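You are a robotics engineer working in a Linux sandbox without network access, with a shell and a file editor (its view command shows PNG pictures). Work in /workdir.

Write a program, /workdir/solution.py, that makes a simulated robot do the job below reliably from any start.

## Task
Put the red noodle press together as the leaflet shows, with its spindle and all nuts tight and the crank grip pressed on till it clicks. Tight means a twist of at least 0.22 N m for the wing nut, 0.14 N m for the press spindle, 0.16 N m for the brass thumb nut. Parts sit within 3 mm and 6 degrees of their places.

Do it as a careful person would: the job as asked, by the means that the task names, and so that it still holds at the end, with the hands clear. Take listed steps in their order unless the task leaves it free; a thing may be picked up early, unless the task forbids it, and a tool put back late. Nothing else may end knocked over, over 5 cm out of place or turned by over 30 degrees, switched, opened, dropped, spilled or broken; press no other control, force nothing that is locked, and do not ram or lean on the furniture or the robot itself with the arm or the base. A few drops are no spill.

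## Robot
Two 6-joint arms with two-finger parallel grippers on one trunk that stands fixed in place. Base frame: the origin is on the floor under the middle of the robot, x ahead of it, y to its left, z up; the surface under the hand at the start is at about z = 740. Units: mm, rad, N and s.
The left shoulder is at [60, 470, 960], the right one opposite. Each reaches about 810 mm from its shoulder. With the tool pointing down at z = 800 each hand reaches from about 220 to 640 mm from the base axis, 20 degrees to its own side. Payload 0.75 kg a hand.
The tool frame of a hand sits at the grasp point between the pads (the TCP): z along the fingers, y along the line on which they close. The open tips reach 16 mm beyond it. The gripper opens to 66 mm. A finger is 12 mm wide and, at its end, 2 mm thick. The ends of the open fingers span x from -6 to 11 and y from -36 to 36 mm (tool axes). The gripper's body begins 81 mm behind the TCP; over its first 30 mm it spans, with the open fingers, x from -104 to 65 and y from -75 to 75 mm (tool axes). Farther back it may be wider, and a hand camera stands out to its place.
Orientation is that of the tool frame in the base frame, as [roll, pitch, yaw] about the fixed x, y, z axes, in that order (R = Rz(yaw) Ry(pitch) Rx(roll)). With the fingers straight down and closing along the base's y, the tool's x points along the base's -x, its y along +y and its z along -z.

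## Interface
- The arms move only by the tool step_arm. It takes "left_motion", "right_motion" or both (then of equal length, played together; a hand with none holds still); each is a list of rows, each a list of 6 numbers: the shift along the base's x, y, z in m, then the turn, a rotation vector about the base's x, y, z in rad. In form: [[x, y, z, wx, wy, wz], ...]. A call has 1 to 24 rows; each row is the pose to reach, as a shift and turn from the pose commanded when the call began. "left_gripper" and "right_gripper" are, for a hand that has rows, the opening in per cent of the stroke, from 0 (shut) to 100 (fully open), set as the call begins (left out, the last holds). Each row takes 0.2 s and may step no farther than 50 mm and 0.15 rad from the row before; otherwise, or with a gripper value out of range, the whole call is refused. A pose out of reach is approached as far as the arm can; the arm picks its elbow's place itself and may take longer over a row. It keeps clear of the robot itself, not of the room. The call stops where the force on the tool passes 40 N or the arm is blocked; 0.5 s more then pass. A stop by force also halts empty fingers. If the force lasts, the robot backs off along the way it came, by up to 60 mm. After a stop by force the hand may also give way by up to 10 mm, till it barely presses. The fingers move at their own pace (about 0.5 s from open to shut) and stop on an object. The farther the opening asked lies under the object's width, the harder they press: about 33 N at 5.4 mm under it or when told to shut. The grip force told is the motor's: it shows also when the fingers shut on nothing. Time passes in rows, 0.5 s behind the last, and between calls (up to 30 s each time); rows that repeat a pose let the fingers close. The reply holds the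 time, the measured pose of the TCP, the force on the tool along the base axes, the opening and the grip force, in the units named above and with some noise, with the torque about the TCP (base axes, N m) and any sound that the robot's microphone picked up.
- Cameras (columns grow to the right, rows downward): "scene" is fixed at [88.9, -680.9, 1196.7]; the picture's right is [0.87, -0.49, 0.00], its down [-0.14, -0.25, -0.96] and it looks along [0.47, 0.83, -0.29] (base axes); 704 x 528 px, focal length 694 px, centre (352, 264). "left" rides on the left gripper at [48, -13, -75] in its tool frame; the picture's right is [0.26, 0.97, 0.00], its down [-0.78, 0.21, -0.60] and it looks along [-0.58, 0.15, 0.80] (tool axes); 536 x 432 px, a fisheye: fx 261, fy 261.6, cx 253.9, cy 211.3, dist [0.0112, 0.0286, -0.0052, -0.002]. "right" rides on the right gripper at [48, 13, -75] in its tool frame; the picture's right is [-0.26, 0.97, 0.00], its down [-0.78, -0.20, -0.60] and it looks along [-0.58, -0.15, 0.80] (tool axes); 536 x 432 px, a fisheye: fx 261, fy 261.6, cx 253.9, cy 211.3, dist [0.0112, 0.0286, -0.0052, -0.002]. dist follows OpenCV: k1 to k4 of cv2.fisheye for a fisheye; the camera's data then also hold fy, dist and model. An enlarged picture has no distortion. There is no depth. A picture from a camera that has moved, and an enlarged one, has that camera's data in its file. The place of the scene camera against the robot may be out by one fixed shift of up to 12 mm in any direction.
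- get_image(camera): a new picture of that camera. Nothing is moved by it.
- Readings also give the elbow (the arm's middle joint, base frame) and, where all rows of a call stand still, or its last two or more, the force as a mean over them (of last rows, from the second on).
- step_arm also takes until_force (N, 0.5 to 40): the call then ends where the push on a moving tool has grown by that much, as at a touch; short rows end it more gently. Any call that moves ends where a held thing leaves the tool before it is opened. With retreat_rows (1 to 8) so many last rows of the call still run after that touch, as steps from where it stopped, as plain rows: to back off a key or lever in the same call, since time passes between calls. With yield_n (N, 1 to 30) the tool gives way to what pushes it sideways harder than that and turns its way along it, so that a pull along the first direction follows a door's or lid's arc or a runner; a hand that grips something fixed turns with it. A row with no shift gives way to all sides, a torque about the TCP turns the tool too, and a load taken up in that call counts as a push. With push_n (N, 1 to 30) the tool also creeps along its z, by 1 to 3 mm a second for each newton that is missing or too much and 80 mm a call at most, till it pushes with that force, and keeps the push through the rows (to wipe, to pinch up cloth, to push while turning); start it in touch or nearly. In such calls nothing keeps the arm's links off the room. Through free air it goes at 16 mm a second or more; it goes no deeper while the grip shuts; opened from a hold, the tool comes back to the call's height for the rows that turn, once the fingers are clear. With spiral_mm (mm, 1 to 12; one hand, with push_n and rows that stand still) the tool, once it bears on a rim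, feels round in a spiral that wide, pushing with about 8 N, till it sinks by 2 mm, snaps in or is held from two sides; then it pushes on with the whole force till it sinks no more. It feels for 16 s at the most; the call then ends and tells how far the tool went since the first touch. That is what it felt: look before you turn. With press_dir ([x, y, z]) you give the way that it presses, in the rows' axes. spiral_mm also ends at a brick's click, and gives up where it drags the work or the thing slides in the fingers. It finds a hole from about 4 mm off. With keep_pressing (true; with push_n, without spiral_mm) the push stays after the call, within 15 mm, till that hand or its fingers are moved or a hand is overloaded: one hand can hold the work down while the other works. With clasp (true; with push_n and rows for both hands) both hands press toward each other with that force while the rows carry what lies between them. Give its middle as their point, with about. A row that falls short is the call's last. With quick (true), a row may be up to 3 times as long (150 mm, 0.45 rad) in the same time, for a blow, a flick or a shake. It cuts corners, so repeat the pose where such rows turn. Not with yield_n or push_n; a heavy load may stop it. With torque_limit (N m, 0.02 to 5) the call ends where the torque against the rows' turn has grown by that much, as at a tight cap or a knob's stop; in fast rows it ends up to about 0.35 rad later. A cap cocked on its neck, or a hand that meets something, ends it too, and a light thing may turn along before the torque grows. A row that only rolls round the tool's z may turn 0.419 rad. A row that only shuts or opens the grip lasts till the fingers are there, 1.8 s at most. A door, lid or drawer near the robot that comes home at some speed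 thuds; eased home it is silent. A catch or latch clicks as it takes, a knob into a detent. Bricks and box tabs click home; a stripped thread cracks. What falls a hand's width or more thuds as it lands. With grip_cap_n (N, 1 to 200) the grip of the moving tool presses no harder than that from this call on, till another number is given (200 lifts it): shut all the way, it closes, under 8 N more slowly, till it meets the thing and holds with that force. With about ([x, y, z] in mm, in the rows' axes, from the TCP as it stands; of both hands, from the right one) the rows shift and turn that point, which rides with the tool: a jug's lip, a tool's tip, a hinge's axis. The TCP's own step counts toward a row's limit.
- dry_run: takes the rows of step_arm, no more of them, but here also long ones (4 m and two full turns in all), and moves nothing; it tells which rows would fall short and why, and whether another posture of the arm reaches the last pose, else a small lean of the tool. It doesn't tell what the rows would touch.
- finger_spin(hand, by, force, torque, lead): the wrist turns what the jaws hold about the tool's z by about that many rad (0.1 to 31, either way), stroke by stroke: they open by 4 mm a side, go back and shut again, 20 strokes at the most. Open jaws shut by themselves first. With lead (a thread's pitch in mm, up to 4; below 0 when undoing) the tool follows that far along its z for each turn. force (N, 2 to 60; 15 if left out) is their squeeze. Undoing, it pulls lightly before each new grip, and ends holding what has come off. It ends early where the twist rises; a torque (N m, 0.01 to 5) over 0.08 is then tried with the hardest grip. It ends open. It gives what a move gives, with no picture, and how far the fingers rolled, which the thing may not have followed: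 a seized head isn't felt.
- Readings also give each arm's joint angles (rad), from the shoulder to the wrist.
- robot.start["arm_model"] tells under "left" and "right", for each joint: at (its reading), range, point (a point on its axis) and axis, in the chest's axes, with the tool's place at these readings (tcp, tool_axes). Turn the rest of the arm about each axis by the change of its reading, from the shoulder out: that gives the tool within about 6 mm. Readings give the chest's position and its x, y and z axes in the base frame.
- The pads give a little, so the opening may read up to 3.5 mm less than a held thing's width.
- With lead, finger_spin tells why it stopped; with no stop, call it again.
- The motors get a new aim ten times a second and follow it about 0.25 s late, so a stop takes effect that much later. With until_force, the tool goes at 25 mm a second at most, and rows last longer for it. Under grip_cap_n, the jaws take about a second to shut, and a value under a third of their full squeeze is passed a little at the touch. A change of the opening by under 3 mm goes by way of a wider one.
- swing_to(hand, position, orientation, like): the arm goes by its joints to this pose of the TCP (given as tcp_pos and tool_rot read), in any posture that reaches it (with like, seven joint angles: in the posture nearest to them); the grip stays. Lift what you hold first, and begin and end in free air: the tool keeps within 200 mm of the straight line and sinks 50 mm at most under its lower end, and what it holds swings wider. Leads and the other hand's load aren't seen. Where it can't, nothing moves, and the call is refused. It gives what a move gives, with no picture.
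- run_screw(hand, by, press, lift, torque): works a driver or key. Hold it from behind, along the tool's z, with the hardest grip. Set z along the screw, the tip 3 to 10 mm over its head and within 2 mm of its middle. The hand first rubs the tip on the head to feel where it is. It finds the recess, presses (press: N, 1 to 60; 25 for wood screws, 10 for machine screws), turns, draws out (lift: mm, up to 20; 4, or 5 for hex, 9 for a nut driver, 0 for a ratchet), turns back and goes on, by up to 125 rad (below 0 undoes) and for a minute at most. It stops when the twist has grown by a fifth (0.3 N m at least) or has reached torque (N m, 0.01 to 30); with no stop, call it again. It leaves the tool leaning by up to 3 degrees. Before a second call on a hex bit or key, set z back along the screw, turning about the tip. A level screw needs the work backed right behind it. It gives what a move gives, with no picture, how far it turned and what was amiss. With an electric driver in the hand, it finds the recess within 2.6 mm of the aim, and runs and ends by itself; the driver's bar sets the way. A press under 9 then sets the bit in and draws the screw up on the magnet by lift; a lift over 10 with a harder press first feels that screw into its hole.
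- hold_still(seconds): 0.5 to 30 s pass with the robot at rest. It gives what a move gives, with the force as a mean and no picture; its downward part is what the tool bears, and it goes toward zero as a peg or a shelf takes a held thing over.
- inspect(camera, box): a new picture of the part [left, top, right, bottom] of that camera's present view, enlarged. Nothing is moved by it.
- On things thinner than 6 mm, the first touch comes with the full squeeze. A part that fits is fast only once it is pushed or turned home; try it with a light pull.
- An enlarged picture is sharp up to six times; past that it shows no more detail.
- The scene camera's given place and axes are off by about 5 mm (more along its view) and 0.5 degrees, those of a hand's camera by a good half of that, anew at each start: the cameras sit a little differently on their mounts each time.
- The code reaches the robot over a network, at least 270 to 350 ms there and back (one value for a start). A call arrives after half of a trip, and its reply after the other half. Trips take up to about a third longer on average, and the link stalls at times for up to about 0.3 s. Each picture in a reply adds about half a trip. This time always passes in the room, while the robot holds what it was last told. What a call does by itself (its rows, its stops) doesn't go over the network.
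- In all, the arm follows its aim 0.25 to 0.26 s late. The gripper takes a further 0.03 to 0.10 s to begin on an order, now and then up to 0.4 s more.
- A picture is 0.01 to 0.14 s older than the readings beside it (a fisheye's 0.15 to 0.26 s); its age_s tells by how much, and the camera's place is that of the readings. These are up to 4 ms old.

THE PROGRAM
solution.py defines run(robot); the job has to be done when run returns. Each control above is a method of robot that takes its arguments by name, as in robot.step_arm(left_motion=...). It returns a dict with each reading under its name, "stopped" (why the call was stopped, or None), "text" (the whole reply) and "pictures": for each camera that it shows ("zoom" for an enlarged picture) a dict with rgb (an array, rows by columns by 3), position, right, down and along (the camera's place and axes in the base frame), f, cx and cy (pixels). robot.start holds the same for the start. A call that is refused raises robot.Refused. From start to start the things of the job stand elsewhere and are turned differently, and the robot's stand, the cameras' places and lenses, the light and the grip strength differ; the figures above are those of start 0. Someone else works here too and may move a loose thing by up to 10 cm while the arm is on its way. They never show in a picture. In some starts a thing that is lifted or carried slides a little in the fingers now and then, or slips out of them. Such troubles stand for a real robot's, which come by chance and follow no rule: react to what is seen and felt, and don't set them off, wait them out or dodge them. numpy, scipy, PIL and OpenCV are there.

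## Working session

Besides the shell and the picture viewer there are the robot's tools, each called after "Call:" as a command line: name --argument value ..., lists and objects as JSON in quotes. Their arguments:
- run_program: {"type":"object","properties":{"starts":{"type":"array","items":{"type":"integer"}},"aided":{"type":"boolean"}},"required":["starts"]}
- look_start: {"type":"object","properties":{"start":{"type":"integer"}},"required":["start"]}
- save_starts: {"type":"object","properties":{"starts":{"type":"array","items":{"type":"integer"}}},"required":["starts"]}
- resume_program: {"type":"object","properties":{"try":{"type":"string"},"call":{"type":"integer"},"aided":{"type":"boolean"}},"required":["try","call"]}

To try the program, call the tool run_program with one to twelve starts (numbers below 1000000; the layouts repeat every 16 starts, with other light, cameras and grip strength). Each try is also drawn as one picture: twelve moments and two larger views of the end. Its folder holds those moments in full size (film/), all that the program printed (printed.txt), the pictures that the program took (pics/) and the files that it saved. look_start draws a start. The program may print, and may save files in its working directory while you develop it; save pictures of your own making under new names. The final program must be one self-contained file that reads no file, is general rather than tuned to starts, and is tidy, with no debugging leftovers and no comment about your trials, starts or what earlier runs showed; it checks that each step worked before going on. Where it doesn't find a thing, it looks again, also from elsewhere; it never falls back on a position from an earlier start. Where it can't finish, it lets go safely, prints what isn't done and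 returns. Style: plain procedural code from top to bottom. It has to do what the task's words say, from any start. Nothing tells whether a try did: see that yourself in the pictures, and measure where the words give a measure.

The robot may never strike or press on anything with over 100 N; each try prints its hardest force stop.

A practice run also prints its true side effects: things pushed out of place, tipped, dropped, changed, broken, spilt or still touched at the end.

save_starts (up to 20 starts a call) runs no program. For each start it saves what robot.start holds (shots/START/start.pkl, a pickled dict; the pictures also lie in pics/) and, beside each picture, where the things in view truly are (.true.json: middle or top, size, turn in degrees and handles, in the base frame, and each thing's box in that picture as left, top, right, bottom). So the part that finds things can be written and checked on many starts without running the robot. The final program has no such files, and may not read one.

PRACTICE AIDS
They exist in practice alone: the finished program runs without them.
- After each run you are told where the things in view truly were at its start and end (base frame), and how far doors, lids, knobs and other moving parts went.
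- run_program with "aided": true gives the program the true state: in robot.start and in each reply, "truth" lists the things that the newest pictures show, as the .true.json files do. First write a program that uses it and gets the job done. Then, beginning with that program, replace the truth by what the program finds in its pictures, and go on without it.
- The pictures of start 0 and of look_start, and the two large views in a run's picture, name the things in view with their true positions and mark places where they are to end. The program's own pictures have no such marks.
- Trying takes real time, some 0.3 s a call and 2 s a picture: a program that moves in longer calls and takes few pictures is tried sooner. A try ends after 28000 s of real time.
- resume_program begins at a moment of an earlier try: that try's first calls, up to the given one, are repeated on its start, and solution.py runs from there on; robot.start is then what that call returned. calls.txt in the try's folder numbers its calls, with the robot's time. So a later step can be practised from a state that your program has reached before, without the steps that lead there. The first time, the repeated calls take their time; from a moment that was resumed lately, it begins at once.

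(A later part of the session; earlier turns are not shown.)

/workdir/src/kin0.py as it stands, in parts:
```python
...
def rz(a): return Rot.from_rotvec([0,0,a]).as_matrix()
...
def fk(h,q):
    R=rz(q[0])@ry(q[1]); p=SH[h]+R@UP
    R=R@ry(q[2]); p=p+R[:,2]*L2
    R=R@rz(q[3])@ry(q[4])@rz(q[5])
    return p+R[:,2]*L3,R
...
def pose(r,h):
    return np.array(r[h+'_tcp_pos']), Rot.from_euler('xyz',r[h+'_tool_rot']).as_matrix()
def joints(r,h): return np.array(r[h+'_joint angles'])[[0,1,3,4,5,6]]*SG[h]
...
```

Call:
run_program --starts '[0,1,2]' --aided true

```text
start 0: the program ran to its end; ended at 43 s after 36 calls; force stops 0; side effects: none; picture: runs/004_start0/film.png
truly, at the start (base frame, mm): blue catch sieve middle [325.0, 9.0, 748.0], turned -79.0 degrees; brass noodle die middle [335.0, 213.0, 754.0], turned -142.0 degrees; orange sealing ring middle [622.0, 34.0, 743.0], turned -49.0 degrees; steel dough barrel middle [520.0, 233.0, 777.0], turned -99.0 degrees; white piston middle [522.0, 313.0, 757.0], turned 45.0 degrees; red cross head middle [341.0, 312.0, 750.0], turned 2.0 degrees; black hand wheel middle [558.0, -96.0, 755.0], turned 12.0 degrees; wing nut middle [432.0, 132.0, 751.0], turned 20.0 degrees; wing nut middle [448.0, -55.0, 751.0], turned -21.0 degrees; press spindle middle [451.0, -118.0, 811.0], turned -90.0 degrees; brass thumb nut middle [410.0, 203.0, 750.0], turned 5.0 degrees; wooden crank grip middle [269.0, 251.0, 758.0], turned 124.0 degrees; green cracker tub middle [331.0, -227.0, 774.0], turned -101.0 degrees; blue cracker tub middle [426.0, -227.0, 774.0], turned -83.0 degrees; red cracker tub middle [331.0, -315.0, 774.0], turned -110.0 degrees; yellow cracker tub middle [426.0, -315.0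, 774.0], turned -92.0 degrees
truly, at the end (base frame, mm): blue catch sieve middle [325.0, 9.0, 748.0], turned -79.0 degrees; brass noodle die middle [335.0, 213.0, 754.0], turned -142.0 degrees; orange sealing ring middle [622.0, 34.0, 743.0], turned -49.0 degrees; steel dough barrel middle [520.0, 233.0, 777.0], turned -99.0 degrees; white piston middle [522.0, 313.0, 757.0], turned 45.0 degrees; red cross head middle [341.0, 312.0, 750.0], turned 2.0 degrees; black hand wheel middle [558.0, -96.0, 755.0], turned 12.0 degrees; wing nut middle [432.0, 132.0, 751.0], turned 20.0 degrees; wing nut middle [448.0, -55.0, 751.0], turned -21.0 degrees; press spindle middle [451.0, -118.0, 811.0], turned -90.0 degrees; brass thumb nut middle [410.0, 203.0, 750.0], turned 5.0 degrees; wooden crank grip middle [269.0, 251.0, 758.0], turned 124.0 degrees; green cracker tub middle [331.0, -227.0, 774.0], turned -101.0 degrees; blue cracker tub middle [426.0, -227.0, 774.0], turned -83.0 degrees; red cracker tub middle [331.0, -315.0, 774.0], turned -110.0 degrees; yellow cracker tub middle [426.0, -315.0, 774.0], turned -92.0 degrees
-4  5 11] [4.9, -4.7, -0.8] [0.03, -0.06, -0.03]
19.9 cmd [0 0 0 0 0 0] meas [ 6 21  1 -1  4  9] err [ 6 21  1 -1  4  9] [5.6, -3.0, 1.3] [0.12, 0.05, -0.06]
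21.0 cmd [-10 -10  10 -10 -10 -10] meas [ -4  13   9 -10  -4  -1] err [ 6 23 -1  0  6  9] [6.4, -3.7, 0.7] [0.12, 0.05, -0.08]
22.1 cmd [-20 -20  20 -20 -20 -20] meas [-15   0  22 -17 -16 -16] err [ 5 20  2  3  4  4] [6.1, -4.2, 1.5] [0.15, 0.04, -0.07]
23.2 cmd [-20 -20  20 -20 -20 -20] meas [-14   0  23 -22 -16 -11] err [ 6 20  3 -2  4  9] [5.3, -3.5, 0.0] [0.14, 0.03, -0.06]
24.2 cmd [-10 -10  10 -10 -10 -10] meas [-15  -1  22 -10  -7 -13] err [-5  9 12  0  3 -3] [-2.8, 0.8, -0.4] [-0.05, -0.05, 0.03]
25.5 cmd [0 0 0 0 0 0] meas [-7  3 19  2  4 -4] err [-7  3 19  2  4 -4] [-5.2, 3.3, -2.6] [-0.09, -0.02, 0.04]
26.7 cmd [ 10  10 -10  10  10  10] meas [12 14  8 -8 13 26] err [  2   4  18 -18   3  16] [-4.9, 3.2, -2.7] [-0.04, -0.05, 0.03]
27.8 cmd [ 20  20 -20  20  20  20] meas [18 23  1 12 20 22] err [-2  3 21 -8  0  2] [-4.4, 3.1, -1.6] [-0.12, -0.01, 0.05]
big
29.2 cmd [ 60  60 -60  60  60  60] meas [ 53  63 -37  61  62  53] err [-7  3 23  1  2 -7] [-5.7, 2.9, -2.1] [-0.13, 0.01, 0.07]
30.4 cmd [ 60  60 -60  60  60  60] meas [ 53  64 -38  61  62  55] err [-7  4 22  1  2 -5] [-5.7, 2.4, -3.2] [-0.13, -0.05, 0.07]
31.9 cmd [0 0 0 0 0 0] meas [ 3 22  0  0 11  9] err [ 3 22  0  0 11  9] [5.6, -4.0, 1.5] [0.15, 0.03, -0.08]
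33.0 cmd [0 0 0 0 0 0] meas [ 3 22  1 -3 10 11] err [ 3 22  1 -3 10 11] [6.0, -3.4, 0.2] [0.17, 0.03, -0.06]
34.4 cmd [ 60  60 -60  60  60  60] meas [ 57  64 -39  55  61  61] err [-3  4 21 -5  1  1] [-5.4, 3.8, -3.3] [-0.09, -0.04, 0.03]
35.5 cmd [ 60  60 -60  60  60  60] meas [ 57  65 -40  57  61  60] err [-3  5 20 -3  1  0] [-5.0, 2.8, -1.9] [-0.08, 0.01, 0.07]
37.0 cmd [0 0 0 0 0 0] meas [ 9 19  5 -6  4 22] err [ 9 19  5 -6  4 22] [5.7, -3.5, 0.3] [0.14, 0.04, -0.09]
38.1 cmd [0 0 0 0 0 0] meas [ 8 19  7 -2  3 16] err [ 8 19  7 -2  3 16] [6.0, -2.6, 0.8] [0.12, -0.02, -0.1]
39.5 cmd [-60 -60  60 -60 -60 -60] meas [-52 -42  65 -63 -55 -45] err [ 8 18  5 -3  5 15] [5.6, -4.4, 1.1] [0.1, 0.01, -0.04]
40.6 cmd [-60 -60  60 -60 -60 -60] meas [-53 -43  65 -63 -53 -49] err [ 7 17  5 -3  7 11] [5.2, -3.7, 0.1] [0.09, 0.01, -0.07]
42.0 cmd [0 0 0 0 0 0] meas [-4  2 22 -2  4 -8] err [-4  2 22 -2  4 -8] [-6.0, 2.6, -1.4] [-0.11, 0.01, 0.11]
43.1 cmd [0 0 0 0 0 0] meas [-3  2 21 -4  5 -5] err [-3  2 21 -4  5 -5] [-5.2, 2.5, -1.8] [-0.04, -0.02, 0.1]
wall 1798002103.386647 43.538843631744385

start 1: the program ran to its end; ended at 41 s after 36 calls; force stops 0; side effects: none; picture: runs/004_start1/film.png
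truly, at the start (base frame, mm): blue catch sieve middle [335.0, -55.0, 749.0], turned -3.0 degrees; brass noodle die middle [425.0, 70.0, 754.0], turned 25.0 degrees; orange sealing ring middle [249.0, 127.0, 743.0], turned -136.0 degrees; steel dough barrel middle [550.0, 162.0, 777.0], turned 57.0 degrees; white piston middle [621.0, 53.0, 757.0], turned -17.0 degrees; red cross head middle [335.0, 204.0, 750.0], turned 1.0 degrees; black hand wheel middle [577.0, -208.0, 755.0], turned -122.0 degrees; wing nut middle [310.0, -156.0, 751.0], turned -51.0 degrees; wing nut middle [335.0, 51.0, 751.0], turned 131.0 degrees; press spindle middle [451.0, -218.0, 811.0], turned -90.0 degrees; brass thumb nut middle [409.0, -108.0, 750.0], turned 55.0 degrees; wooden crank grip middle [624.0, 136.0, 758.0], turned 84.0 degrees; green cracker tub middle [331.0, -327.0, 774.0], turned -101.0 degrees; blue cracker tub middle [426.0, -327.0, 774.0], turned -83.0 degrees; red cracker tub middle [331.0, -415.0, 774.0], turned -110.0 degrees; purple cracker tub middle [521.0, -327.0, 774.0], turned -65.0 degrees
truly, at the end (base frame, mm): blue catch sieve middle [335.0, -55.0, 749.0], turned -3.0 degrees; brass noodle die middle [425.0, 70.0, 754.0], turned 25.0 degrees; orange sealing ring middle [249.0, 127.0, 743.0], turned -136.0 degrees; steel dough barrel middle [550.0, 162.0, 777.0], turned 57.0 degrees; white piston middle [621.0, 53.0, 757.0], turned -17.0 degrees; red cross head middle [335.0, 204.0, 750.0], turned 1.0 degrees; black hand wheel middle [577.0, -208.0, 755.0], turned -122.0 degrees; wing nut middle [310.0, -156.0, 751.0], turned -51.0 degrees; wing nut middle [335.0, 51.0, 751.0], turned 131.0 degrees; press spindle middle [451.0, -218.0, 811.0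], turned -90.0 degrees; brass thumb nut middle [409.0, -108.0, 750.0], turned 55.0 degrees; wooden crank grip middle [624.0, 136.0, 758.0], turned 84.0 degrees; green cracker tub middle [331.0, -327.0, 774.0], turned -101.0 degrees; blue cracker tub middle [426.0, -327.0, 774.0], turned -83.0 degrees; red cracker tub middle [331.0, -415.0, 774.0], turned -110.0 degrees; purple cracker tub middle [521.0, -327.0, 774.0], turned -65.0 degrees
[ 6 19  3  5  6  1] [4.9, -2.8, 1.3] [0.12, 0.03, -0.08]
18.8 cmd [0 0 0 0 0 0] meas [ 4 20  5  0  1  2] err [ 4 20  5  0  1  2] [4.9, -3.6, 1.1] [0.04, 0.08, 0.06]
19.9 cmd [-10 -10  10 -10 -10 -10] meas [-10  11  12  -3  -4 -15] err [ 0 21  2  7  6 -5] [5.0, -4.5, -0.2] [-0.02, -0.06, 0.06]
20.9 cmd [-20 -20  20 -20 -20 -20] meas [-13  -1  25 -20 -16 -14] err [ 7 19  5  0  4  6] [4.5, -3.4, 1.5] [0.13, 0.03, -0.06]
22.0 cmd [-20 -20  20 -20 -20 -20] meas [-14  -1  26 -24 -16 -12] err [ 6 19  6 -4  4  8] [5.0, -3.1, 1.4] [0.06, 0.01, -0.06]
23.0 cmd [-10 -10  10 -10 -10 -10] meas [-15  -2  27  -4 -13 -19] err [-5  8 17  6 -3 -9] [-1.4, 0.4, -1.9] [-0.05, -0.05, 0.02]
24.1 cmd [0 0 0 0 0 0] meas [-8  3 24  2 -3 -8] err [-8  3 24  2 -3 -8] [-4.1, 1.9, -1.8] [-0.12, 0.0, 0.07]
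25.1 cmd [ 10  10 -10  10  10  10] meas [ 6 15  7  6 16  8] err [-4  5 17 -4  6 -2] [-4.7, 3.3, -1.9] [-0.09, -0.05, 0.04]
26.1 cmd [ 20  20 -20  20  20  20] meas [13 23  2 20 20 13] err [-7  3 22  0  0 -7] [-5.8, 2.6, -1.8] [-0.14, -0.03, 0.05]
big
27.7 cmd [ 60  60 -60  60  60  60] meas [ 56  65 -40  59  61  58] err [-4  5 20 -1  1 -2] [-5.1, 1.9, -1.9] [-0.03, -0.02, 0.07]
28.7 cmd [ 60  60 -60  60  60  60] meas [ 56  64 -40  58  61  59] err [-4  4 20 -2  1 -1] [-3.5, 2.9, -0.5] [0.01, 0.02, 0.04]
30.1 cmd [0 0 0 0 0 0] meas [ 6 23 -1 -4 12 16] err [ 6 23 -1 -4 12 16] [4.6, -3.9, 1.3] [0.17, -0.01, -0.1]
31.2 cmd [0 0 0 0 0 0] meas [ 6 22 -1 -4 13 16] err [ 6 22 -1 -4 13 16] [6.0, -3.9, 0.8] [0.1, -0.01, -0.1]
32.6 cmd [ 60  60 -60  60  60  60] meas [ 56  64 -39  55  64  58] err [-4  4 21 -5  4 -2] [-4.7, 2.9, -1.2] [-0.14, -0.03, 0.1]
33.6 cmd [ 60  60 -60  60  60  60] meas [ 57  64 -40  53  64  60] err [-3  4 20 -7  4  0] [-5.4, 2.4, -1.1] [-0.13, 0.0, 0.09]
35.1 cmd [0 0 0 0 0 0] meas [ 6 20  3  0  3 11] err [ 6 20  3  0  3 11] [5.7, -3.3, 1.5] [0.12, -0.01, -0.07]
36.1 cmd [0 0 0 0 0 0] meas [ 6 19  4  0  3  8] err [ 6 19  4  0  3  8] [5.5, -3.1, 1.2] [0.15, 0.02, -0.08]
37.5 cmd [-60 -60  60 -60 -60 -60] meas [-54 -42  62 -62 -53 -48] err [ 6 18  2 -2  7 12] [4.9, -2.5, 1.1] [0.12, -0.02, -0.06]
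38.6 cmd [-60 -60  60 -60 -60 -60] meas [-54 -43  63 -59 -53 -52] err [ 6 17  3  1  7  8] [4.7, -3.7, 1.5] [0.13, 0.03, -0.11]
40.0 cmd [0 0 0 0 0 0] meas [-5  5 23 -3 -4 -5] err [-5  5 23 -3 -4 -5] [-5.2, 2.9, -2.6] [-0.12, 0.02, 0.08]
41.1 cmd [0 0 0 0 0 0] meas [-4  6 22 -4 -3 -3] err [-4  6 22 -4 -3 -3] [-5.1, 3.3, -1.7] [-0.12, 0.0, 0.06]
wall 1798002101.2447157 42.085896253585815

start 2: the program ran to its end; ended at 40 s after 36 calls; force stops 0; side effects: none; picture: runs/004_start2/film.png
truly, at the start (base frame, mm): blue catch sieve middle [359.0, -6.0, 748.0], turned -80.0 degrees; brass noodle die middle [313.0, 191.0, 754.0], turned -10.0 degrees; orange sealing ring middle [383.0, 97.0, 743.0], turned 42.0 degrees; steel dough barrel middle [602.0, 260.0, 777.0], turned -154.0 degrees; white piston middle [453.0, 250.0, 757.0], turned -32.0 degrees; red cross head middle [329.0, 283.0, 750.0], turned -2.0 degrees; black hand wheel middle [541.0, -111.0, 755.0], turned 162.0 degrees; wing nut middle [318.0, -130.0, 751.0], turned 100.0 degrees; wing nut middle [642.0, 40.0, 751.0], turned 51.0 degrees; press spindle middle [451.0, -118.0, 811.0], turned -90.0 degrees; brass thumb nut middle [593.0, 186.0, 750.0], turned -60.0 degrees; wooden crank grip middle [457.0, -49.0, 758.0], turned 103.0 degrees; green cracker tub middle [331.0, -227.0, 774.0], turned -101.0 degrees; blue cracker tub middle [426.0, -227.0, 774.0], turned -83.0 degrees; red cracker tub middle [331.0, -315.0, 774.0], turned -110.0 degrees; yellow cracker tub middle [426.0, -315.0, 774.0], turned -92.0 degrees
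truly, at the end (base frame, mm): blue catch sieve middle [359.0, -6.0, 748.0], turned -80.0 degrees; brass noodle die middle [313.0, 191.0, 754.0], turned -10.0 degrees; orange sealing ring middle [383.0, 97.0, 743.0], turned 42.0 degrees; steel dough barrel middle [602.0, 260.0, 777.0], turned -154.0 degrees; white piston middle [453.0, 250.0, 757.0], turned -32.0 degrees; red cross head middle [329.0, 283.0, 750.0], turned -2.0 degrees; black hand wheel middle [541.0, -111.0, 755.0], turned 162.0 degrees; wing nut middle [318.0, -130.0, 751.0], turned 100.0 degrees; wing nut middle [642.0, 40.0, 751.0], turned 51.0 degrees; press spindle middle [451.0, -118.0, 811.0], turned -90.0 degrees; brass thumb nut middle [593.0, 186.0, 750.0], turned -60.0 degrees; wooden crank grip middle [457.0, -49.0, 758.0], turned 103.0 degrees; green cracker tub middle [331.0, -227.0, 774.0], turned -101.0 degrees; blue cracker tub middle [426.0, -227.0, 774.0], turned -83.0 degrees; red cracker tub middle [331.0, -315.0, 774.0], turned -110.0 degrees; yellow cracker tub middle [426.0, -315.0, 774.0], turned -92.0 degrees
-0.03, -0.07, -0.03]
18.4 cmd [0 0 0 0 0 0] meas [ 2 21  2  6  6 -3] err [ 2 21  2  6  6 -3] [6.4, -3.3, 0.9] [0.11, 0.08, -0.08]
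19.4 cmd [-10 -10  10 -10 -10 -10] meas [-7 13  8 -7  0 -9] err [ 3 23 -2  3 10  1] [5.9, -3.8, 1.7] [0.14, 0.01, -0.09]
20.4 cmd [-20 -20  20 -20 -20 -20] meas [-20   1  28  -3 -22 -34] err [  0  21   8  17  -2 -14] [5.2, -3.2, 0.3] [0.04, 0.1, -0.04]
21.4 cmd [-20 -20  20 -20 -20 -20] meas [-22   0  30  -1 -23 -37] err [ -2  20  10  19  -3 -17] [6.2, -2.7, 1.6] [0.08, 0.08, -0.04]
22.4 cmd [-10 -10  10 -10 -10 -10] meas [-17   0  29 -14 -10 -10] err [-7 10 19 -4  0  0] [-3.2, 1.9, -2.6] [-0.09, -0.01, 0.06]
23.4 cmd [0 0 0 0 0 0] meas [-6  6 22 -1 -4 -3] err [-6  6 22 -1 -4 -3] [-4.2, 2.4, -2.0] [-0.09, -0.04, 0.01]
24.4 cmd [ 10  10 -10  10  10  10] meas [ 3 15 14  7  4  3] err [-7  5 24 -3 -6 -7] [-5.2, 3.0, -2.0] [-0.04, -0.02, 0.04]
25.4 cmd [ 20  20 -20  20  20  20] meas [14 26  4 15 14 21] err [-6  6 24 -5 -6  1] [-4.9, 3.2, -1.8] [-0.04, 0.04, 0.1]
big
26.8 cmd [ 60  60 -60  60  60  60] meas [ 51  69 -41  57  59  51] err [-9  9 19 -3 -1 -9] [-4.3, 2.3, -0.7] [-0.03, 0.18, 0.1]
27.8 cmd [ 60  60 -60  60  60  60] meas [ 52  69 -43  58  58  52] err [-8  9 17 -2 -2 -8] [-3.9, 1.7, -0.5] [0.05, 0.12, 0.08]
29.2 cmd [0 0 0 0 0 0] meas [-1 25  7  8 -2 -5] err [-1 25  7  8 -2 -5] [6.3, -3.4, 0.9] [0.12, 0.03, -0.1]
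30.2 cmd [0 0 0 0 0 0] meas [-2 25  7  7 -1 -6] err [-2 25  7  7 -1 -6] [5.7, -3.6, 0.6] [0.14, 0.04, -0.07]
31.6 cmd [ 60  60 -60  60  60  60] meas [ 52  66 -39  60  57  48] err [ -8   6  21   0  -3 -12] [-5.8, 3.2, -0.6] [-0.09, 0.03, 0.07]
32.6 cmd [ 60  60 -60  60  60  60] meas [ 53  67 -40  62  57  49] err [ -7   7  20   2  -3 -11] [-3.3, 2.3, -1.1] [-0.05, 0.0, 0.05]
34.0 cmd [0 0 0 0 0 0] meas [ 4 20  1  7 10  0] err [ 4 20  1  7 10  0] [5.4, -2.9, 1.0] [0.1, 0.04, -0.08]
35.0 cmd [0 0 0 0 0 0] meas [ 4 18  4  3  8  1] err [ 4 18  4  3  8  1] [6.6, -3.1, 1.1] [0.12, 0.06, -0.04]
36.4 cmd [-60 -60  60 -60 -60 -60] meas [-58 -40  60 -51 -49 -65] err [ 2 20  0  9 11 -5] [5.1, -2.9, 2.6] [0.13, 0.05, -0.08]
37.4 cmd [-60 -60  60 -60 -60 -60] meas [-58 -41  61 -52 -50 -65] err [ 2 19  1  8 10 -5] [5.0, -3.4, 1.0] [0.1, 0.09, -0.05]
38.8 cmd [0 0 0 0 0 0] meas [ -9   3  22   5  -4 -15] err [ -9   3  22   5  -4 -15] [-5.3, 2.7, -2.5] [-0.15, -0.05, 0.09]
39.8 cmd [0 0 0 0 0 0] meas [ -9   4  20   8  -3 -16] err [ -9   4  20   8  -3 -16] [-5.3, 3.7, -2.2] [-0.15, -0.04, 0.09]
wall 1798002104.7936385 41.38088583946228
```

```bash
cd /workdir; ls runs; cat runs/004*/printed.txt; tail -qn1 runs/00[456]*/printed.txt
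```

```text
002_start0
003_start0
004_start0
004_start1
004_start2
clock: 2.2
left_tcp_pos: [399.1, 199.1, 1009.8]
left_tool_rot: [-3.138, 0.667, 2.478]
left_force: [4.7, -4.8, 0.6]
left_moment: [0.05, 0.08, 0.04]
left_gripper_width: 66.0
left_grip_force: 0.1
left_joint angles: [0.677, -0.108, 0.0, 2.011, -0.01, 0.571, 0.019]
left_elbow: [80.9, 453.1, 1265.1]
right_tcp_pos: [265.1, -116.2, 1103.8]
right_tool_rot: [-3.124, -0.01, -3.138]
right_force: [-0.7, -2.0, -1.0]
right_moment: [0.05, -0.03, -0.02]
right_gripper_width: 66.0
right_grip_force: 0.1
right_joint angles: [1.045, 0.206, 0.0, 1.155, 0.002, 1.801, 1.04]
right_elbow: [119.9, -366.9, 1240.9]
chest position: [-0.1, -0.2, 960.2]
chest axes: [[1.0, 0.0, 0.0], [0.0, 1.0, 0.0], [0.0, 0.0, 1.0]]
3.3 cmd [0 0 0 0 0 0] meas [-1 21  0 -6  9  4] err [-1 21  0 -6  9  4] [5.2, -5.0, 1.4] [0.1, 0.08, 0.07]
4.3 cmd [ 5  5 -5  5  5  5] meas [ 1 21  1  5  7  8] err [-4 16  6  0  2  3] [2.1, -1.4, 0.2] [-0.05, -0.02, -0.01]
5.4 cmd [ 10  10 -10  10  10  10] meas [ 7 21  1  8 13 13] err [-3 11 11 -2  3  3] [0.3, 0.6, -0.4] [-0.07, -0.03, -0.09]
6.7 cmd [ 15  15 -15  15  15  15] meas [15 20  1  3 11 26] err [  0   5  16 -12  -4  11] [-1.8, -1.1, 0.8] [-0.02, 0.02, 0.05]
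7.8 cmd [ 20  20 -20  20  20  20] meas [17 27 -2 26 23 15] err [-3  7 18  6  3 -5] [-4.4, 4.3, -2.5] [-0.02, -0.06, -0.07]
8.9 cmd [ 30  30 -30  30  30  30] meas [ 27  35 -10  19  34  34] err [ -3   5  20 -11   4   4] [-4.9, 2.1, -2.2] [-0.09, -0.02, 0.09]
10.0 cmd [ 40  40 -40  40  40  40] meas [ 38  42 -15  32  37  42] err [-2  2 25 -8 -3  2] [-5.5, 3.3, -2.4] [-0.1, 0.06, 0.11]
11.1 cmd [ 40  40 -40  40  40  40] meas [ 37  42 -15  37  35  37] err [-3  2 25 -3 -5 -3] [-5.1, 3.5, -2.0] [-0.09, 0.04, 0.11]
12.2 cmd [ 35  35 -35  35  35  35] meas [ 37  43 -17  35  36  37] err [ 2  8 18  0  1  2] [-4.3, 2.1, -1.5] [0.11, 0.02, -0.03]
13.3 cmd [ 30  30 -30  30  30  30] meas [ 34  43 -19  33  39  35] err [ 4 13 11  3  9  5] [-1.7, 1.9, -1.6] [-0.03, -0.05, -0.04]
14.3 cmd [ 25  25 -25  25  25  25] meas [ 31  43 -18  26  31  32] err [ 6 18  7  1  6  7] [3.3, -0.5, -0.1] [0.13, 0.06, -0.06]
15.5 cmd [ 20  20 -20  20  20  20] meas [ 24  43 -17  22  22  26] err [ 4 23  3  2  2  6] [5.4, -4.5, 1.1] [0.14, 0.04, -0.08]
16.7 cmd [ 15  15 -15  15  15  15] meas [ 22  40 -16  13  21  24] err [ 7 25 -1 -2  6  9] [4.7, -2.3, 0.2] [-0.02, -0.09, -0.01]
17.7 cmd [ 10  10 -10  10  10  10] meas [16 32 -7  6 13 23] err [ 6 22  3 -4  3 13] [5.5, -3.1, 1.2] [0.14, 0.02, -0.08]
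18.9 cmd [ 5  5 -5  5  5  5] meas [12 28 -4  1 10 16] err [ 7 23  1 -4  5 11] [4.9, -4.7, -0.8] [0.03, -0.06, -0.03]
19.9 cmd [0 0 0 0 0 0] meas [ 6 21  1 -1  4  9] err [ 6 21  1 -1  4  9] [5.6, -3.0, 1.3] [0.12, 0.05, -0.06]
21.0 cmd [-10 -10  10 -10 -10 -10] meas [ -4  13   9 -10  -4  -1] err [ 6 23 -1  0  6  9] [6.4, -3.7, 0.7] [0.12, 0.05, -0.08]
22.1 cmd [-20 -20  20 -20 -20 -20] meas [-15   0  22 -17 -16 -16] err [ 5 20  2  3  4  4] [6.1, -4.2, 1.5] [0.15, 0.04, -0.07]
23.2 cmd [-20 -20  20 -20 -20 -20] meas [-14   0  23 -22 -16 -11] err [ 6 20  3 -2  4  9] [5.3, -3.5, 0.0] [0.14, 0.03, -0.06]
24.2 cmd [-10 -10  10 -10 -10 -10] meas [-15  -1  22 -10  -7 -13] err [-5  9 12  0  3 -3] [-2.8, 0.8, -0.4] [-0.05, -0.05, 0.03]
25.5 cmd [0 0 0 0 0 0] meas [-7  3 19  2  4 -4] err [-7  3 19  2  4 -4] [-5.2, 3.3, -2.6] [-0.09, -0.02, 0.04]
26.7 cmd [ 10  10 -10  10  10  10] meas [12 14  8 -8 13 26] err [  2   4  18 -18   3  16] [-4.9, 3.2, -2.7] [-0.04, -0.05, 0.03]
27.8 cmd [ 20  20 -20  20  20  20] meas [18 23  1 12 20 22] err [-2  3 21 -8  0  2] [-4.4, 3.1, -1.6] [-0.12, -0.01, 0.05]
big
29.2 cmd [ 60  60 -60  60  60  60] meas [ 53  63 -37  61  62  53] err [-7  3 23  1  2 -7] [-5.7, 2.9, -2.1] [-0.13, 0.01, 0.07]
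30.4 cmd [ 60  60 -60  60  60  60] meas [ 53  64 -38  61  62  55] err [-7  4 22  1  2 -5] [-5.7, 2.4, -3.2] [-0.13, -0.05, 0.07]
31.9 cmd [0 0 0 0 0 0] meas [ 3 22  0  0 11  9] err [ 3 22  0  0 11  9] [5.6, -4.0, 1.5] [0.15, 0.03, -0.08]
33.0 cmd [0 0 0 0 0 0] meas [ 3 22  1 -3 10 11] err [ 3 22  1 -3 10 11] [6.0, -3.4, 0.2] [0.17, 0.03, -0.06]
34.4 cmd [ 60  60 -60  60  60  60] meas [ 57  64 -39  55  61  61] err [-3  4 21 -5  1  1] [-5.4, 3.8, -3.3] [-0.09, -0.04, 0.03]
35.5 cmd [ 60  60 -60  60  60  60] meas [ 57  65 -40  57  61  60] err [-3  5 20 -3  1  0] [-5.0, 2.8, -1.9] [-0.08, 0.01, 0.07]
37.0 cmd [0 0 0 0 0 0] meas [ 9 19  5 -6  4 22] err [ 9 19  5 -6  4 22] [5.7, -3.5, 0.3] [0.14, 0.04, -0.09]
38.1 cmd [0 0 0 0 0 0] meas [ 8 19  7 -2  3 16] err [ 8 19  7 -2  3 16] [6.0, -2.6, 0.8] [0.12, -0.02, -0.1]
39.5 cmd [-60 -60  60 -60 -60 -60] meas [-52 -42  65 -63 -55 -45] err [ 8 18  5 -3  5 15] [5.6, -4.4, 1.1] [0.1, 0.01, -0.04]
40.6 cmd [-60 -60  60 -60 -60 -60] meas [-53 -43  65 -63 -53 -49] err [ 7 17  5 -3  7 11] [5.2, -3.7, 0.1] [0.09, 0.01, -0.07]
42.0 cmd [0 0 0 0 0 0] meas [-4  2 22 -2  4 -8] err [-4  2 22 -2  4 -8] [-6.0, 2.6, -1.4] [-0.11, 0.01, 0.11]
43.1 cmd [0 0 0 0 0 0] meas [-3  2 21 -4  5 -5] err [-3  2 21 -4  5 -5] [-5.2, 2.5, -1.8] [-0.04, -0.02, 0.1]
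wall 1798002103.386647 43.538843631744385
clock: 2.2
left_tcp_pos: [398.1, 198.0, 1010.0]
left_tool_rot: [-3.138, 0.67, 2.479]
left_force: [4.2, -5.1, 0.1]
left_moment: [0.05, 0.08, 0.03]
left_gripper_width: 66.0
left_grip_force: 0.1
left_joint angles: [0.681, -0.11, 0.0, 2.014, -0.016, 0.567, 0.026]
left_elbow: [80.9, 453.1, 1265.0]
right_tcp_pos: [305.5, -178.1, 1095.1]
right_tool_rot: [-3.128, -0.012, -3.138]
right_force: [-0.3, -1.1, -0.5]
right_moment: [-0.01, -0.05, -0.02]
right_gripper_width: 66.0
right_grip_force: 0.0
right_joint angles: [0.871, 0.098, 0.0, 1.333, 0.0, 1.731, 0.866]
right_elbow: [117.1, -402.0, 1253.0]
chest position: [-0.0, 0.1, 960.1]
chest axes: [[1.0, 0.0, 0.0], [0.0, 1.0, 0.0], [0.0, 0.0, 1.0]]
3.2 cmd [0 0 0 0 0 0] meas [ -7  19   2   6   7 -11] err [ -7  19   2   6   7 -11] [3.3, -5.1, 0.5] [0.05, 0.1, 0.06]
4.3 cmd [ 5  5 -5  5  5  5] meas [-1 18  4  6  6  1] err [-6 13  9  1  1 -4] [1.9, -1.5, -1.0] [-0.13, -0.04, 0.04]
5.3 cmd [ 10  10 -10  10  10  10] meas [ 6 18  4  5 13 12] err [-4  8 14 -5  3  2] [-4.1, 2.1, -1.9] [-0.1, -0.02, 0.09]
6.4 cmd [ 15  15 -15  15  15  15] meas [ 9 19  3 17 14 12] err [-6  4 18  2 -1 -3] [-2.5, 2.8, -0.2] [-0.08, -0.02, 0.06]
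7.4 cmd [ 20  20 -20  20  20  20] meas [17 24 -4 21 28 21] err [-3  4 16  1  8  1] [-4.1, 3.1, -1.8] [-0.07, -0.06, -0.08]
8.4 cmd [ 30  30 -30  30  30  30] meas [27 32 -5 23 26 30] err [-3  2 25 -7 -4  0] [-4.9, 3.0, -1.9] [-0.1, 0.02, 0.06]
9.5 cmd [ 40  40 -40  40  40  40] meas [ 38  45 -20  32  41  41] err [-2  5 20 -8  1  1] [-5.2, 2.5, -1.9] [-0.05, -0.08, 0.06]
10.5 cmd [ 40  40 -40  40  40  40] meas [ 39  46 -23  36  45  44] err [-1  6 17 -4  5  4] [-4.0, 3.3, -2.4] [-0.07, -0.02, 0.05]
11.6 cmd [ 35  35 -35  35  35  35] meas [ 40  45 -22  36  40  48] err [ 5 10 13  1  5 13] [-0.8, 0.6, -1.0] [0.11, 0.05, -0.06]
12.6 cmd [ 30  30 -30  30  30  30] meas [ 35  46 -23  30  34  38] err [ 5 16  7  0  4  8] [3.1, -1.6, 1.0] [0.03, 0.07, -0.06]
13.6 cmd [ 25  25 -25  25  25  25] meas [ 34  45 -22  17  32  39] err [ 9 20  3 -8  7 14] [4.4, -1.6, -0.9] [0.04, -0.02, -0.03]
14.7 cmd [ 20  20 -20  20  20  20] meas [ 26  41 -17  19  24  27] err [ 6 21  3 -1  4  7] [4.8, -3.9, 0.7] [0.1, -0.05, -0.07]
15.7 cmd [ 15  15 -15  15  15  15] meas [ 21  36 -12  18  18  19] err [ 6 21  3  3  3  4] [5.6, -2.0, 1.8] [0.13, 0.03, -0.08]
16.8 cmd [ 10  10 -10  10  10  10] meas [ 14  33 -11  14  18   9] err [ 4 23 -1  4  8 -1] [5.4, -2.9, -0.9] [-0.01, -0.12, -0.09]
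17.8 cmd [ 5  5 -5  5  5  5] meas [11 24 -2 10 11  6] err [ 6 19  3  5  6  1] [4.9, -2.8, 1.3] [0.12, 0.03, -0.08]
18.8 cmd [0 0 0 0 0 0] meas [ 4 20  5  0  1  2] err [ 4 20  5  0  1  2] [4.9, -3.6, 1.1] [0.04, 0.08, 0.06]
19.9 cmd [-10 -10  10 -10 -10 -10] meas [-10  11  12  -3  -4 -15] err [ 0 21  2  7  6 -5] [5.0, -4.5, -0.2] [-0.02, -0.06, 0.06]
20.9 cmd [-20 -20  20 -20 -20 -20] meas [-13  -1  25 -20 -16 -14] err [ 7 19  5  0  4  6] [4.5, -3.4, 1.5] [0.13, 0.03, -0.06]
22.0 cmd [-20 -20  20 -20 -20 -20] meas [-14  -1  26 -24 -16 -12] err [ 6 19  6 -4  4  8] [5.0, -3.1, 1.4] [0.06, 0.01, -0.06]
23.0 cmd [-10 -10  10 -10 -10 -10] meas [-15  -2  27  -4 -13 -19] err [-5  8 17  6 -3 -9] [-1.4, 0.4, -1.9] [-0.05, -0.05, 0.02]
24.1 cmd [0 0 0 0 0 0] meas [-8  3 24  2 -3 -8] err [-8  3 24  2 -3 -8] [-4.1, 1.9, -1.8] [-0.12, 0.0, 0.07]
25.1 cmd [ 10  10 -10  10  10  10] meas [ 6 15  7  6 16  8] err [-4  5 17 -4  6 -2] [-4.7, 3.3, -1.9] [-0.09, -0.05, 0.04]
26.1 cmd [ 20  20 -20  20  20  20] meas [13 23  2 20 20 13] err [-7  3 22  0  0 -7] [-5.8, 2.6, -1.8] [-0.14, -0.03, 0.05]
big
27.7 cmd [ 60  60 -60  60  60  60] meas [ 56  65 -40  59  61  58] err [-4  5 20 -1  1 -2] [-5.1, 1.9, -1.9] [-0.03, -0.02, 0.07]
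28.7 cmd [ 60  60 -60  60  60  60] meas [ 56  64 -40  58  61  59] err [-4  4 20 -2  1 -1] [-3.5, 2.9, -0.5] [0.01, 0.02, 0.04]
30.1 cmd [0 0 0 0 0 0] meas [ 6 23 -1 -4 12 16] err [ 6 23 -1 -4 12 16] [4.6, -3.9, 1.3] [0.17, -0.01, -0.1]
31.2 cmd [0 0 0 0 0 0] meas [ 6 22 -1 -4 13 16] err [ 6 22 -1 -4 13 16] [6.0, -3.9, 0.8] [0.1, -0.01, -0.1]
32.6 cmd [ 60  60 -60  60  60  60] meas [ 56  64 -39  55  64  58] err [-4  4 21 -5  4 -2] [-4.7, 2.9, -1.2] [-0.14, -0.03, 0.1]
33.6 cmd [ 60  60 -60  60  60  60] meas [ 57  64 -40  53  64  60] err [-3  4 20 -7  4  0] [-5.4, 2.4, -1.1] [-0.13, 0.0, 0.09]
35.1 cmd [0 0 0 0 0 0] meas [ 6 20  3  0  3 11] err [ 6 20  3  0  3 11] [5.7, -3.3, 1.5] [0.12, -0.01, -0.07]
36.1 cmd [0 0 0 0 0 0] meas [ 6 19  4  0  3  8] err [ 6 19  4  0  3  8] [5.5, -3.1, 1.2] [0.15, 0.02, -0.08]
37.5 cmd [-60 -60  60 -60 -60 -60] meas [-54 -42  62 -62 -53 -48] err [ 6 18  2 -2  7 12] [4.9, -2.5, 1.1] [0.12, -0.02, -0.06]
38.6 cmd [-60 -60  60 -60 -60 -60] meas [-54 -43  63 -59 -53 -52] err [ 6 17  3  1  7  8] [4.7, -3.7, 1.5] [0.13, 0.03, -0.11]
40.0 cmd [0 0 0 0 0 0] meas [-5  5 23 -3 -4 -5] err [-5  5 23 -3 -4 -5] [-5.2, 2.9, -2.6] [-0.12, 0.02, 0.08]
41.1 cmd [0 0 0 0 0 0] meas [-4  6 22 -4 -3 -3] err [-4  6 22 -4 -3 -3] [-5.1, 3.3, -1.7] [-0.12, 0.0, 0.06]
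wall 1798002101.2447157 42.085896253585815
clock: 2.1
left_tcp_pos: [398.8, 198.7, 1009.4]
left_tool_rot: [-3.137, 0.665, 2.482]
left_force: [4.7, -5.3, 1.2]
left_moment: [0.11, 0.05, 0.02]
left_gripper_width: 65.9
left_grip_force: 0.1
left_joint angles: [0.677, -0.106, 0.0, 2.011, -0.007, 0.574, 0.017]
left_elbow: [80.9, 452.9, 1265.0]
right_tcp_pos: [319.2, -151.5, 1058.0]
right_tool_rot: [-3.126, -0.014, -3.136]
right_force: [0.0, 0.4, -0.4]
right_moment: [0.08, 0.0, -0.01]
right_gripper_width: 65.9
right_grip_force: 0.1
right_joint angles: [0.887, 0.19, 0.0, 1.333, 0.002, 1.641, 0.881]
right_elbow: [133.1, -381.0, 1243.0]
chest position: [-0.1, -0.0, 959.9]
chest axes: [[1.0, 0.0, 0.0], [0.0, 1.0, 0.0], [0.0, 0.0, 1.0]]
3.1 cmd [0 0 0 0 0 0] meas [-2 23 -1 -6 12  2] err [-2 23 -1 -6 12  2] [5.0, -4.0, 0.8] [0.07, 0.05, 0.03]
4.1 cmd [ 5  5 -5  5  5  5] meas [ 1 22  0  4 10  1] err [-4 17  5 -1  5 -4] [2.5, -2.4, 1.3] [0.01, 0.16, 0.08]
5.1 cmd [ 10  10 -10  10  10  10] meas [ 8 23 -1  3 10 15] err [-2 13  9 -7  0  5] [1.4, -2.3, 0.7] [0.06, 0.08, 0.02]
6.1 cmd [ 15  15 -15  15  15  15] meas [11 22  0  6 13 19] err [-4  7 15 -9 -2  4] [-2.4, 0.8, -0.5] [-0.18, -0.02, 0.05]
7.1 cmd [ 20  20 -20  20  20  20] meas [21 24 -2  6 18 35] err [  1   4  18 -14  -2  15] [-4.7, 1.2, -1.5] [-0.09, -0.04, 0.02]
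8.2 cmd [ 30  30 -30  30  30  30] meas [25 36 -7 32 24 29] err [-5  6 23  2 -6 -1] [-4.3, 3.9, -1.2] [-0.06, -0.1, -0.03]
9.2 cmd [ 40  40 -40  40  40  40] meas [ 40  42 -15  30  34  47] err [  0   2  25 -10  -6   7] [-4.9, 2.1, -2.5] [-0.02, -0.03, 0.03]
10.2 cmd [ 40  40 -40  40  40  40] meas [ 40  43 -16  30  34  48] err [  0   3  24 -10  -6   8] [-4.8, 1.6, -1.1] [0.01, -0.02, 0.06]
11.2 cmd [ 35  35 -35  35  35  35] meas [ 42  44 -19  28  37  48] err [ 7  9 16 -7  2 13] [-4.6, 3.2, -2.1] [-0.02, -0.07, 0.03]
12.2 cmd [ 30  30 -30  30  30  30] meas [ 37  44 -19  25  34  42] err [ 7 14 11 -5  4 12] [-2.1, 3.8, -1.6] [-0.04, -0.1, -0.03]
13.2 cmd [ 25  25 -25  25  25  25] meas [ 33  44 -19  18  33  38] err [ 8 19  6 -7  8 13] [2.1, 0.4, -0.1] [0.08, 0.05, -0.05]
14.2 cmd [ 20  20 -20  20  20  20] meas [ 25  44 -20  22  34  22] err [ 5 24  0  2 14  2] [3.1, -1.7, -0.4] [0.14, 0.05, -0.03]
15.2 cmd [ 15  15 -15  15  15  15] meas [ 16  38 -16  26  20   6] err [ 1 23 -1 11  5 -9] [6.0, -2.8, 0.7] [0.07, 0.08, -0.03]
16.3 cmd [ 10  10 -10  10  10  10] meas [ 13  32 -10  23  14   2] err [ 3 22  0 13  4 -8] [5.7, -3.2, 1.4] [0.17, 0.04, -0.09]
17.4 cmd [ 5  5 -5  5  5  5] meas [ 9 29 -9  6 16 10] err [ 4 24 -4  1 11  5] [5.2, -3.5, 0.6] [-0.03, -0.07, -0.03]
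18.4 cmd [0 0 0 0 0 0] meas [ 2 21  2  6  6 -3] err [ 2 21  2  6  6 -3] [6.4, -3.3, 0.9] [0.11, 0.08, -0.08]
19.4 cmd [-10 -10  10 -10 -10 -10] meas [-7 13  8 -7  0 -9] err [ 3 23 -2  3 10  1] [5.9, -3.8, 1.7] [0.14, 0.01, -0.09]
20.4 cmd [-20 -20  20 -20 -20 -20] meas [-20   1  28  -3 -22 -34] err [  0  21   8  17  -2 -14] [5.2, -3.2, 0.3] [0.04, 0.1, -0.04]
21.4 cmd [-20 -20  20 -20 -20 -20] meas [-22   0  30  -1 -23 -37] err [ -2  20  10  19  -3 -17] [6.2, -2.7, 1.6] [0.08, 0.08, -0.04]
22.4 cmd [-10 -10  10 -10 -10 -10] meas [-17   0  29 -14 -10 -10] err [-7 10 19 -4  0  0] [-3.2, 1.9, -2.6] [-0.09, -0.01, 0.06]
23.4 cmd [0 0 0 0 0 0] meas [-6  6 22 -1 -4 -3] err [-6  6 22 -1 -4 -3] [-4.2, 2.4, -2.0] [-0.09, -0.04, 0.01]
24.4 cmd [ 10  10 -10  10  10  10] meas [ 3 15 14  7  4  3] err [-7  5 24 -3 -6 -7] [-5.2, 3.0, -2.0] [-0.04, -0.02, 0.04]
25.4 cmd [ 20  20 -20  20  20  20] meas [14 26  4 15 14 21] err [-6  6 24 -5 -6  1] [-4.9, 3.2, -1.8] [-0.04, 0.04, 0.1]
big
26.8 cmd [ 60  60 -60  60  60  60] meas [ 51  69 -41  57  59  51] err [-9  9 19 -3 -1 -9] [-4.3, 2.3, -0.7] [-0.03, 0.18, 0.1]
27.8 cmd [ 60  60 -60  60  60  60] meas [ 52  69 -43  58  58  52] err [-8  9 17 -2 -2 -8] [-3.9, 1.7, -0.5] [0.05, 0.12, 0.08]
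29.2 cmd [0 0 0 0 0 0] meas [-1 25  7  8 -2 -5] err [-1 25  7  8 -2 -5] [6.3, -3.4, 0.9] [0.12, 0.03, -0.1]
30.2 cmd [0 0 0 0 0 0] meas [-2 25  7  7 -1 -6] err [-2 25  7  7 -1 -6] [5.7, -3.6, 0.6] [0.14, 0.04, -0.07]
31.6 cmd [ 60  60 -60  60  60  60] meas [ 52  66 -39  60  57  48] err [ -8   6  21   0  -3 -12] [-5.8, 3.2, -0.6] [-0.09, 0.03, 0.07]
32.6 cmd [ 60  60 -60  60  60  60] meas [ 53  67 -40  62  57  49] err [ -7   7  20   2  -3 -11] [-3.3, 2.3, -1.1] [-0.05, 0.0, 0.05]
34.0 cmd [0 0 0 0 0 0] meas [ 4 20  1  7 10  0] err [ 4 20  1  7 10  0] [5.4, -2.9, 1.0] [0.1, 0.04, -0.08]
35.0 cmd [0 0 0 0 0 0] meas [ 4 18  4  3  8  1] err [ 4 18  4  3  8  1] [6.6, -3.1, 1.1] [0.12, 0.06, -0.04]
36.4 cmd [-60 -60  60 -60 -60 -60] meas [-58 -40  60 -51 -49 -65] err [ 2 20  0  9 11 -5] [5.1, -2.9, 2.6] [0.13, 0.05, -0.08]
37.4 cmd [-60 -60  60 -60 -60 -60] meas [-58 -41  61 -52 -50 -65] err [ 2 19  1  8 10 -5] [5.0, -3.4, 1.0] [0.1, 0.09, -0.05]
38.8 cmd [0 0 0 0 0 0] meas [ -9   3  22   5  -4 -15] err [ -9   3  22   5  -4 -15] [-5.3, 2.7, -2.5] [-0.15, -0.05, 0.09]
39.8 cmd [0 0 0 0 0 0] meas [ -9   4  20   8  -3 -16] err [ -9   4  20   8  -3 -16] [-5.3, 3.7, -2.2] [-0.15, -0.04, 0.09]
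wall 1798002104.7936385 41.38088583946228
wall 1798002103.386647 43.538843631744385
wall 1798002101.2447157 42.085896253585815
wall 1798002104.7936385 41.38088583946228
```

```bash
cd /workdir
python3 - <<'E'
exec(open('/workdir/src/kin0.py').read())
np.set_printoptions(suppress=True,linewidth=200)
log=pickle.load(open('/workdir/runs/004_start0/log.pkl','rb'))
for qs,r in log[:24]:
    p,R=fk('left',qs[-1]); pm,Rm=pose(r,'left'); A=rz(qs[-1][0])
    print((A.T@(pm-p)).round(1), (A.T@Rot.from_matrix(Rm@R.T).as_rotvec()*1000).round(0), ((joints(r,'left')-qs[-1])*1000).round(0))
E
```

```text
[ -0.3  -1.2 -10.4] [-3. 30. -3.] [-3. 22. -1. -4. 11.  1.]
[-1.  -1.6 -9.7] [ 2. 24. -6.] [-5. 17.  4. -2.  4.  5.]
[-2.7 -1.5 -9.7] [-1. 25. -4.] [-4. 12.  9. -1.  6.  1.]
[-3.3 -1.2 -8.5] [-4. 18. -5.] [ -1.   7.  14. -13.  -1.  12.]
[ -4.8  -0.9 -10.9] [ 2. 28. -1.] [-4.  7. 18.  3.  5. -2.]
[ -5.4  -2.7 -10.5] [-8. 28. -3.] [-5.  6. 19. -9.  5.  0.]
[ -5.7  -1.9 -10.6] [-6. 24. -1.] [-3.  3. 24. -5. -1. -3.]
[ -5.4  -1.8 -10.3] [-5. 22. -0.] [-3.  3. 22. -5. -1. -1.]
[ -4.4   0.8 -10.8] [ 1. 27.  0.] [ 2.  9. 17.  0.  4.  2.]
[ -3.6   2.3 -11.4] [ 6. 33. -0.] [ 3. 14. 12.  5.  9.  4.]
[ -1.9   2.7 -11.3] [ 5. 31.  0.] [ 5. 19.  5.  1.  8.  5.]
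[ -0.    2.2 -11.4] [ 6. 28. -1.] [ 5. 24.  2.  1.  5.  9.]
[  0.7   2.9 -11.2] [ 4. 30.  0.] [ 6. 26. -3. -5.  8. 12.]
[ -0.1   2.3 -11.1] [ 4. 28. -2.] [ 6. 22.  4. -3.  4. 12.]
[  0.1   2.4 -11. ] [ 3. 29. -1.] [ 6. 24. -1. -3.  9. 12.]
[  0.2   2.6 -10.1] [ 4. 26.  0.] [ 6. 22. -1. -4.  7. 11.]
[  0.5   2.4 -10.3] [ 5. 28. -1.] [ 5. 23.  0. -2.  5. 11.]
[ -0.    2.3 -10. ] [ 5. 26.  1.] [ 5. 21.  0. -1.  6.  9.]
[ -0.2   2.2 -10.1] [ 3. 26. -0.] [ 5. 21.  2. -1.  5.  9.]
[-3.  -2.  -9.5] [-2. 25. -3.] [-5.  9. 12. -2.  3. -1.]
[-5.2 -2.8 -9.7] [ 0. 26. -5.] [-8.  4. 17.  2.  5. -3.]
[-4.7 -0.8 -9.4] [-7. 25. -4.] [  1.   5.  16. -14.   4.  10.]
[ -5.2  -1.8 -10.1] [-7. 25. -1.] [ -2.   4.  21. -10.   3.   5.]
[ -6.1  -3.  -11. ] [-3. 28. -2.] [-7.  4. 23.  1.  3. -9.]
```

```bash
cd /workdir; cat src/kin0.py > solution.py; cat >> solution.py <<'E'
def run(robot):
    h='right'; log=[]
    cam=robot.start['pictures']['scene']
    c=np.array([420,-290,1040.]); v=c-cam['position']; v/=np.linalg.norm(v)
    z=np.array([0,0,-1.]); z-=v*(v@z); z/=np.linalg.norm(z)
    R0=np.c_[np.cross(v,z),v,z]
    p=c+z*60
    def shot(r):
        d=c-cam['position']; u=cam['cx']+cam['f']*(d@cam['right'])/(d@cam['along']); w=cam['cy']+cam['f']*(d@cam['down'])/(d@cam['along'])
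        q=robot.inspect(camera='scene',box=[int(u-160),int(w-130),int(u+160),int(w+110)])
        log.append((pose(r,h),r['right_gripper_width'],q['pictures']['zoom']))
    for a,g in ((0,100),(-90,100),(90,100),(90,0),(45,50),(0,50)):
        R=R0@rz(np.radians(a))
        try: r=robot.swing_to(hand=h,position=list(p),orientation=list(Rot.from_matrix(R).as_euler('xyz')))
        except robot.Refused as e: print(a,e); continue
        r=robot.step_arm(right_motion=[[0]*6]*4,right_gripper=g)
        shot(r)
    z=-v; x=np.array([0,0,-1.]); x-=z*(z@x); x/=np.linalg.norm(x); R=np.c_[x,np.cross(z,x),z]
    try:
        r=robot.swing_to(hand=h,position=list(c+z*80),orientation=list(Rot.from_matrix(R).as_euler('xyz'))); shot(r)
    except robot.Refused as e: print(e)
    pickle.dump(log,open('log.pkl','wb'))
E
```

```text
(no output)
```

Call:
run_program --starts '[0]'

```text
start 0: the program ran to its end; ended at 27 s after 19 calls; force stops 0; side effects: none; picture: runs/005_start0/film.png
truly, at the start (base frame, mm): blue catch sieve middle [325.0, 9.0, 748.0], turned -79.0 degrees; brass noodle die middle [335.0, 213.0, 754.0], turned -142.0 degrees; orange sealing ring middle [622.0, 34.0, 743.0], turned -49.0 degrees; steel dough barrel middle [520.0, 233.0, 777.0], turned -99.0 degrees; white piston middle [522.0, 313.0, 757.0], turned 45.0 degrees; red cross head middle [341.0, 312.0, 750.0], turned 2.0 degrees; black hand wheel middle [558.0, -96.0, 755.0], turned 12.0 degrees; wing nut middle [432.0, 132.0, 751.0], turned 20.0 degrees; wing nut middle [448.0, -55.0, 751.0], turned -21.0 degrees; press spindle middle [451.0, -118.0, 811.0], turned -90.0 degrees; brass thumb nut middle [410.0, 203.0, 750.0], turned 5.0 degrees; wooden crank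 grip middle [269.0, 251.0, 758.0], turned 124.0 degrees; green cracker tub middle [331.0, -227.0, 774.0], turned -101.0 degrees; blue cracker tub middle [426.0, -227.0, 774.0], turned -83.0 degrees; red cracker tub middle [331.0, -315.0, 774.0], turned -110.0 degrees; yellow cracker tub middle [426.0, -315.0, 774.0], turned -92.0 degrees
truly, at the end (base frame, mm): blue catch sieve middle [325.0, 9.0, 748.0], turned -79.0 degrees; brass noodle die middle [335.0, 213.0, 754.0], turned -142.0 degrees; orange sealing ring middle [622.0, 34.0, 743.0], turned -49.0 degrees; steel dough barrel middle [520.0, 233.0, 777.0], turned -99.0 degrees; white piston middle [522.0, 313.0, 757.0], turned 45.0 degrees; red cross head middle [341.0, 312.0, 750.0], turned 2.0 degrees; black hand wheel middle [558.0, -96.0, 755.0], turned 12.0 degrees; wing nut middle [432.0, 132.0, 751.0], turned 20.0 degrees; wing nut middle [448.0, -55.0, 751.0], turned -21.0 degrees; press spindle middle [451.0, -118.0, 811.0], turned -90.0 degrees; brass thumb nut middle [410.0, 203.0, 750.0], turned 5.0 degrees; wooden crank grip middle [269.0, 251.0, 758.0], turned 124.0 degrees; yellow cracker tub middle [426.0, -315.0, 774.0], turned -92.0 degrees; red cracker tub middle [331.0, -315.0, 774.0], turned -110.0 degrees; blue cracker tub middle [426.0, -227.0, 774.0], turned -83.0 degrees; green cracker tub middle [331.0, -227.0, 774.0], turned -101.0 degrees
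it found no way there; nothing moved
```

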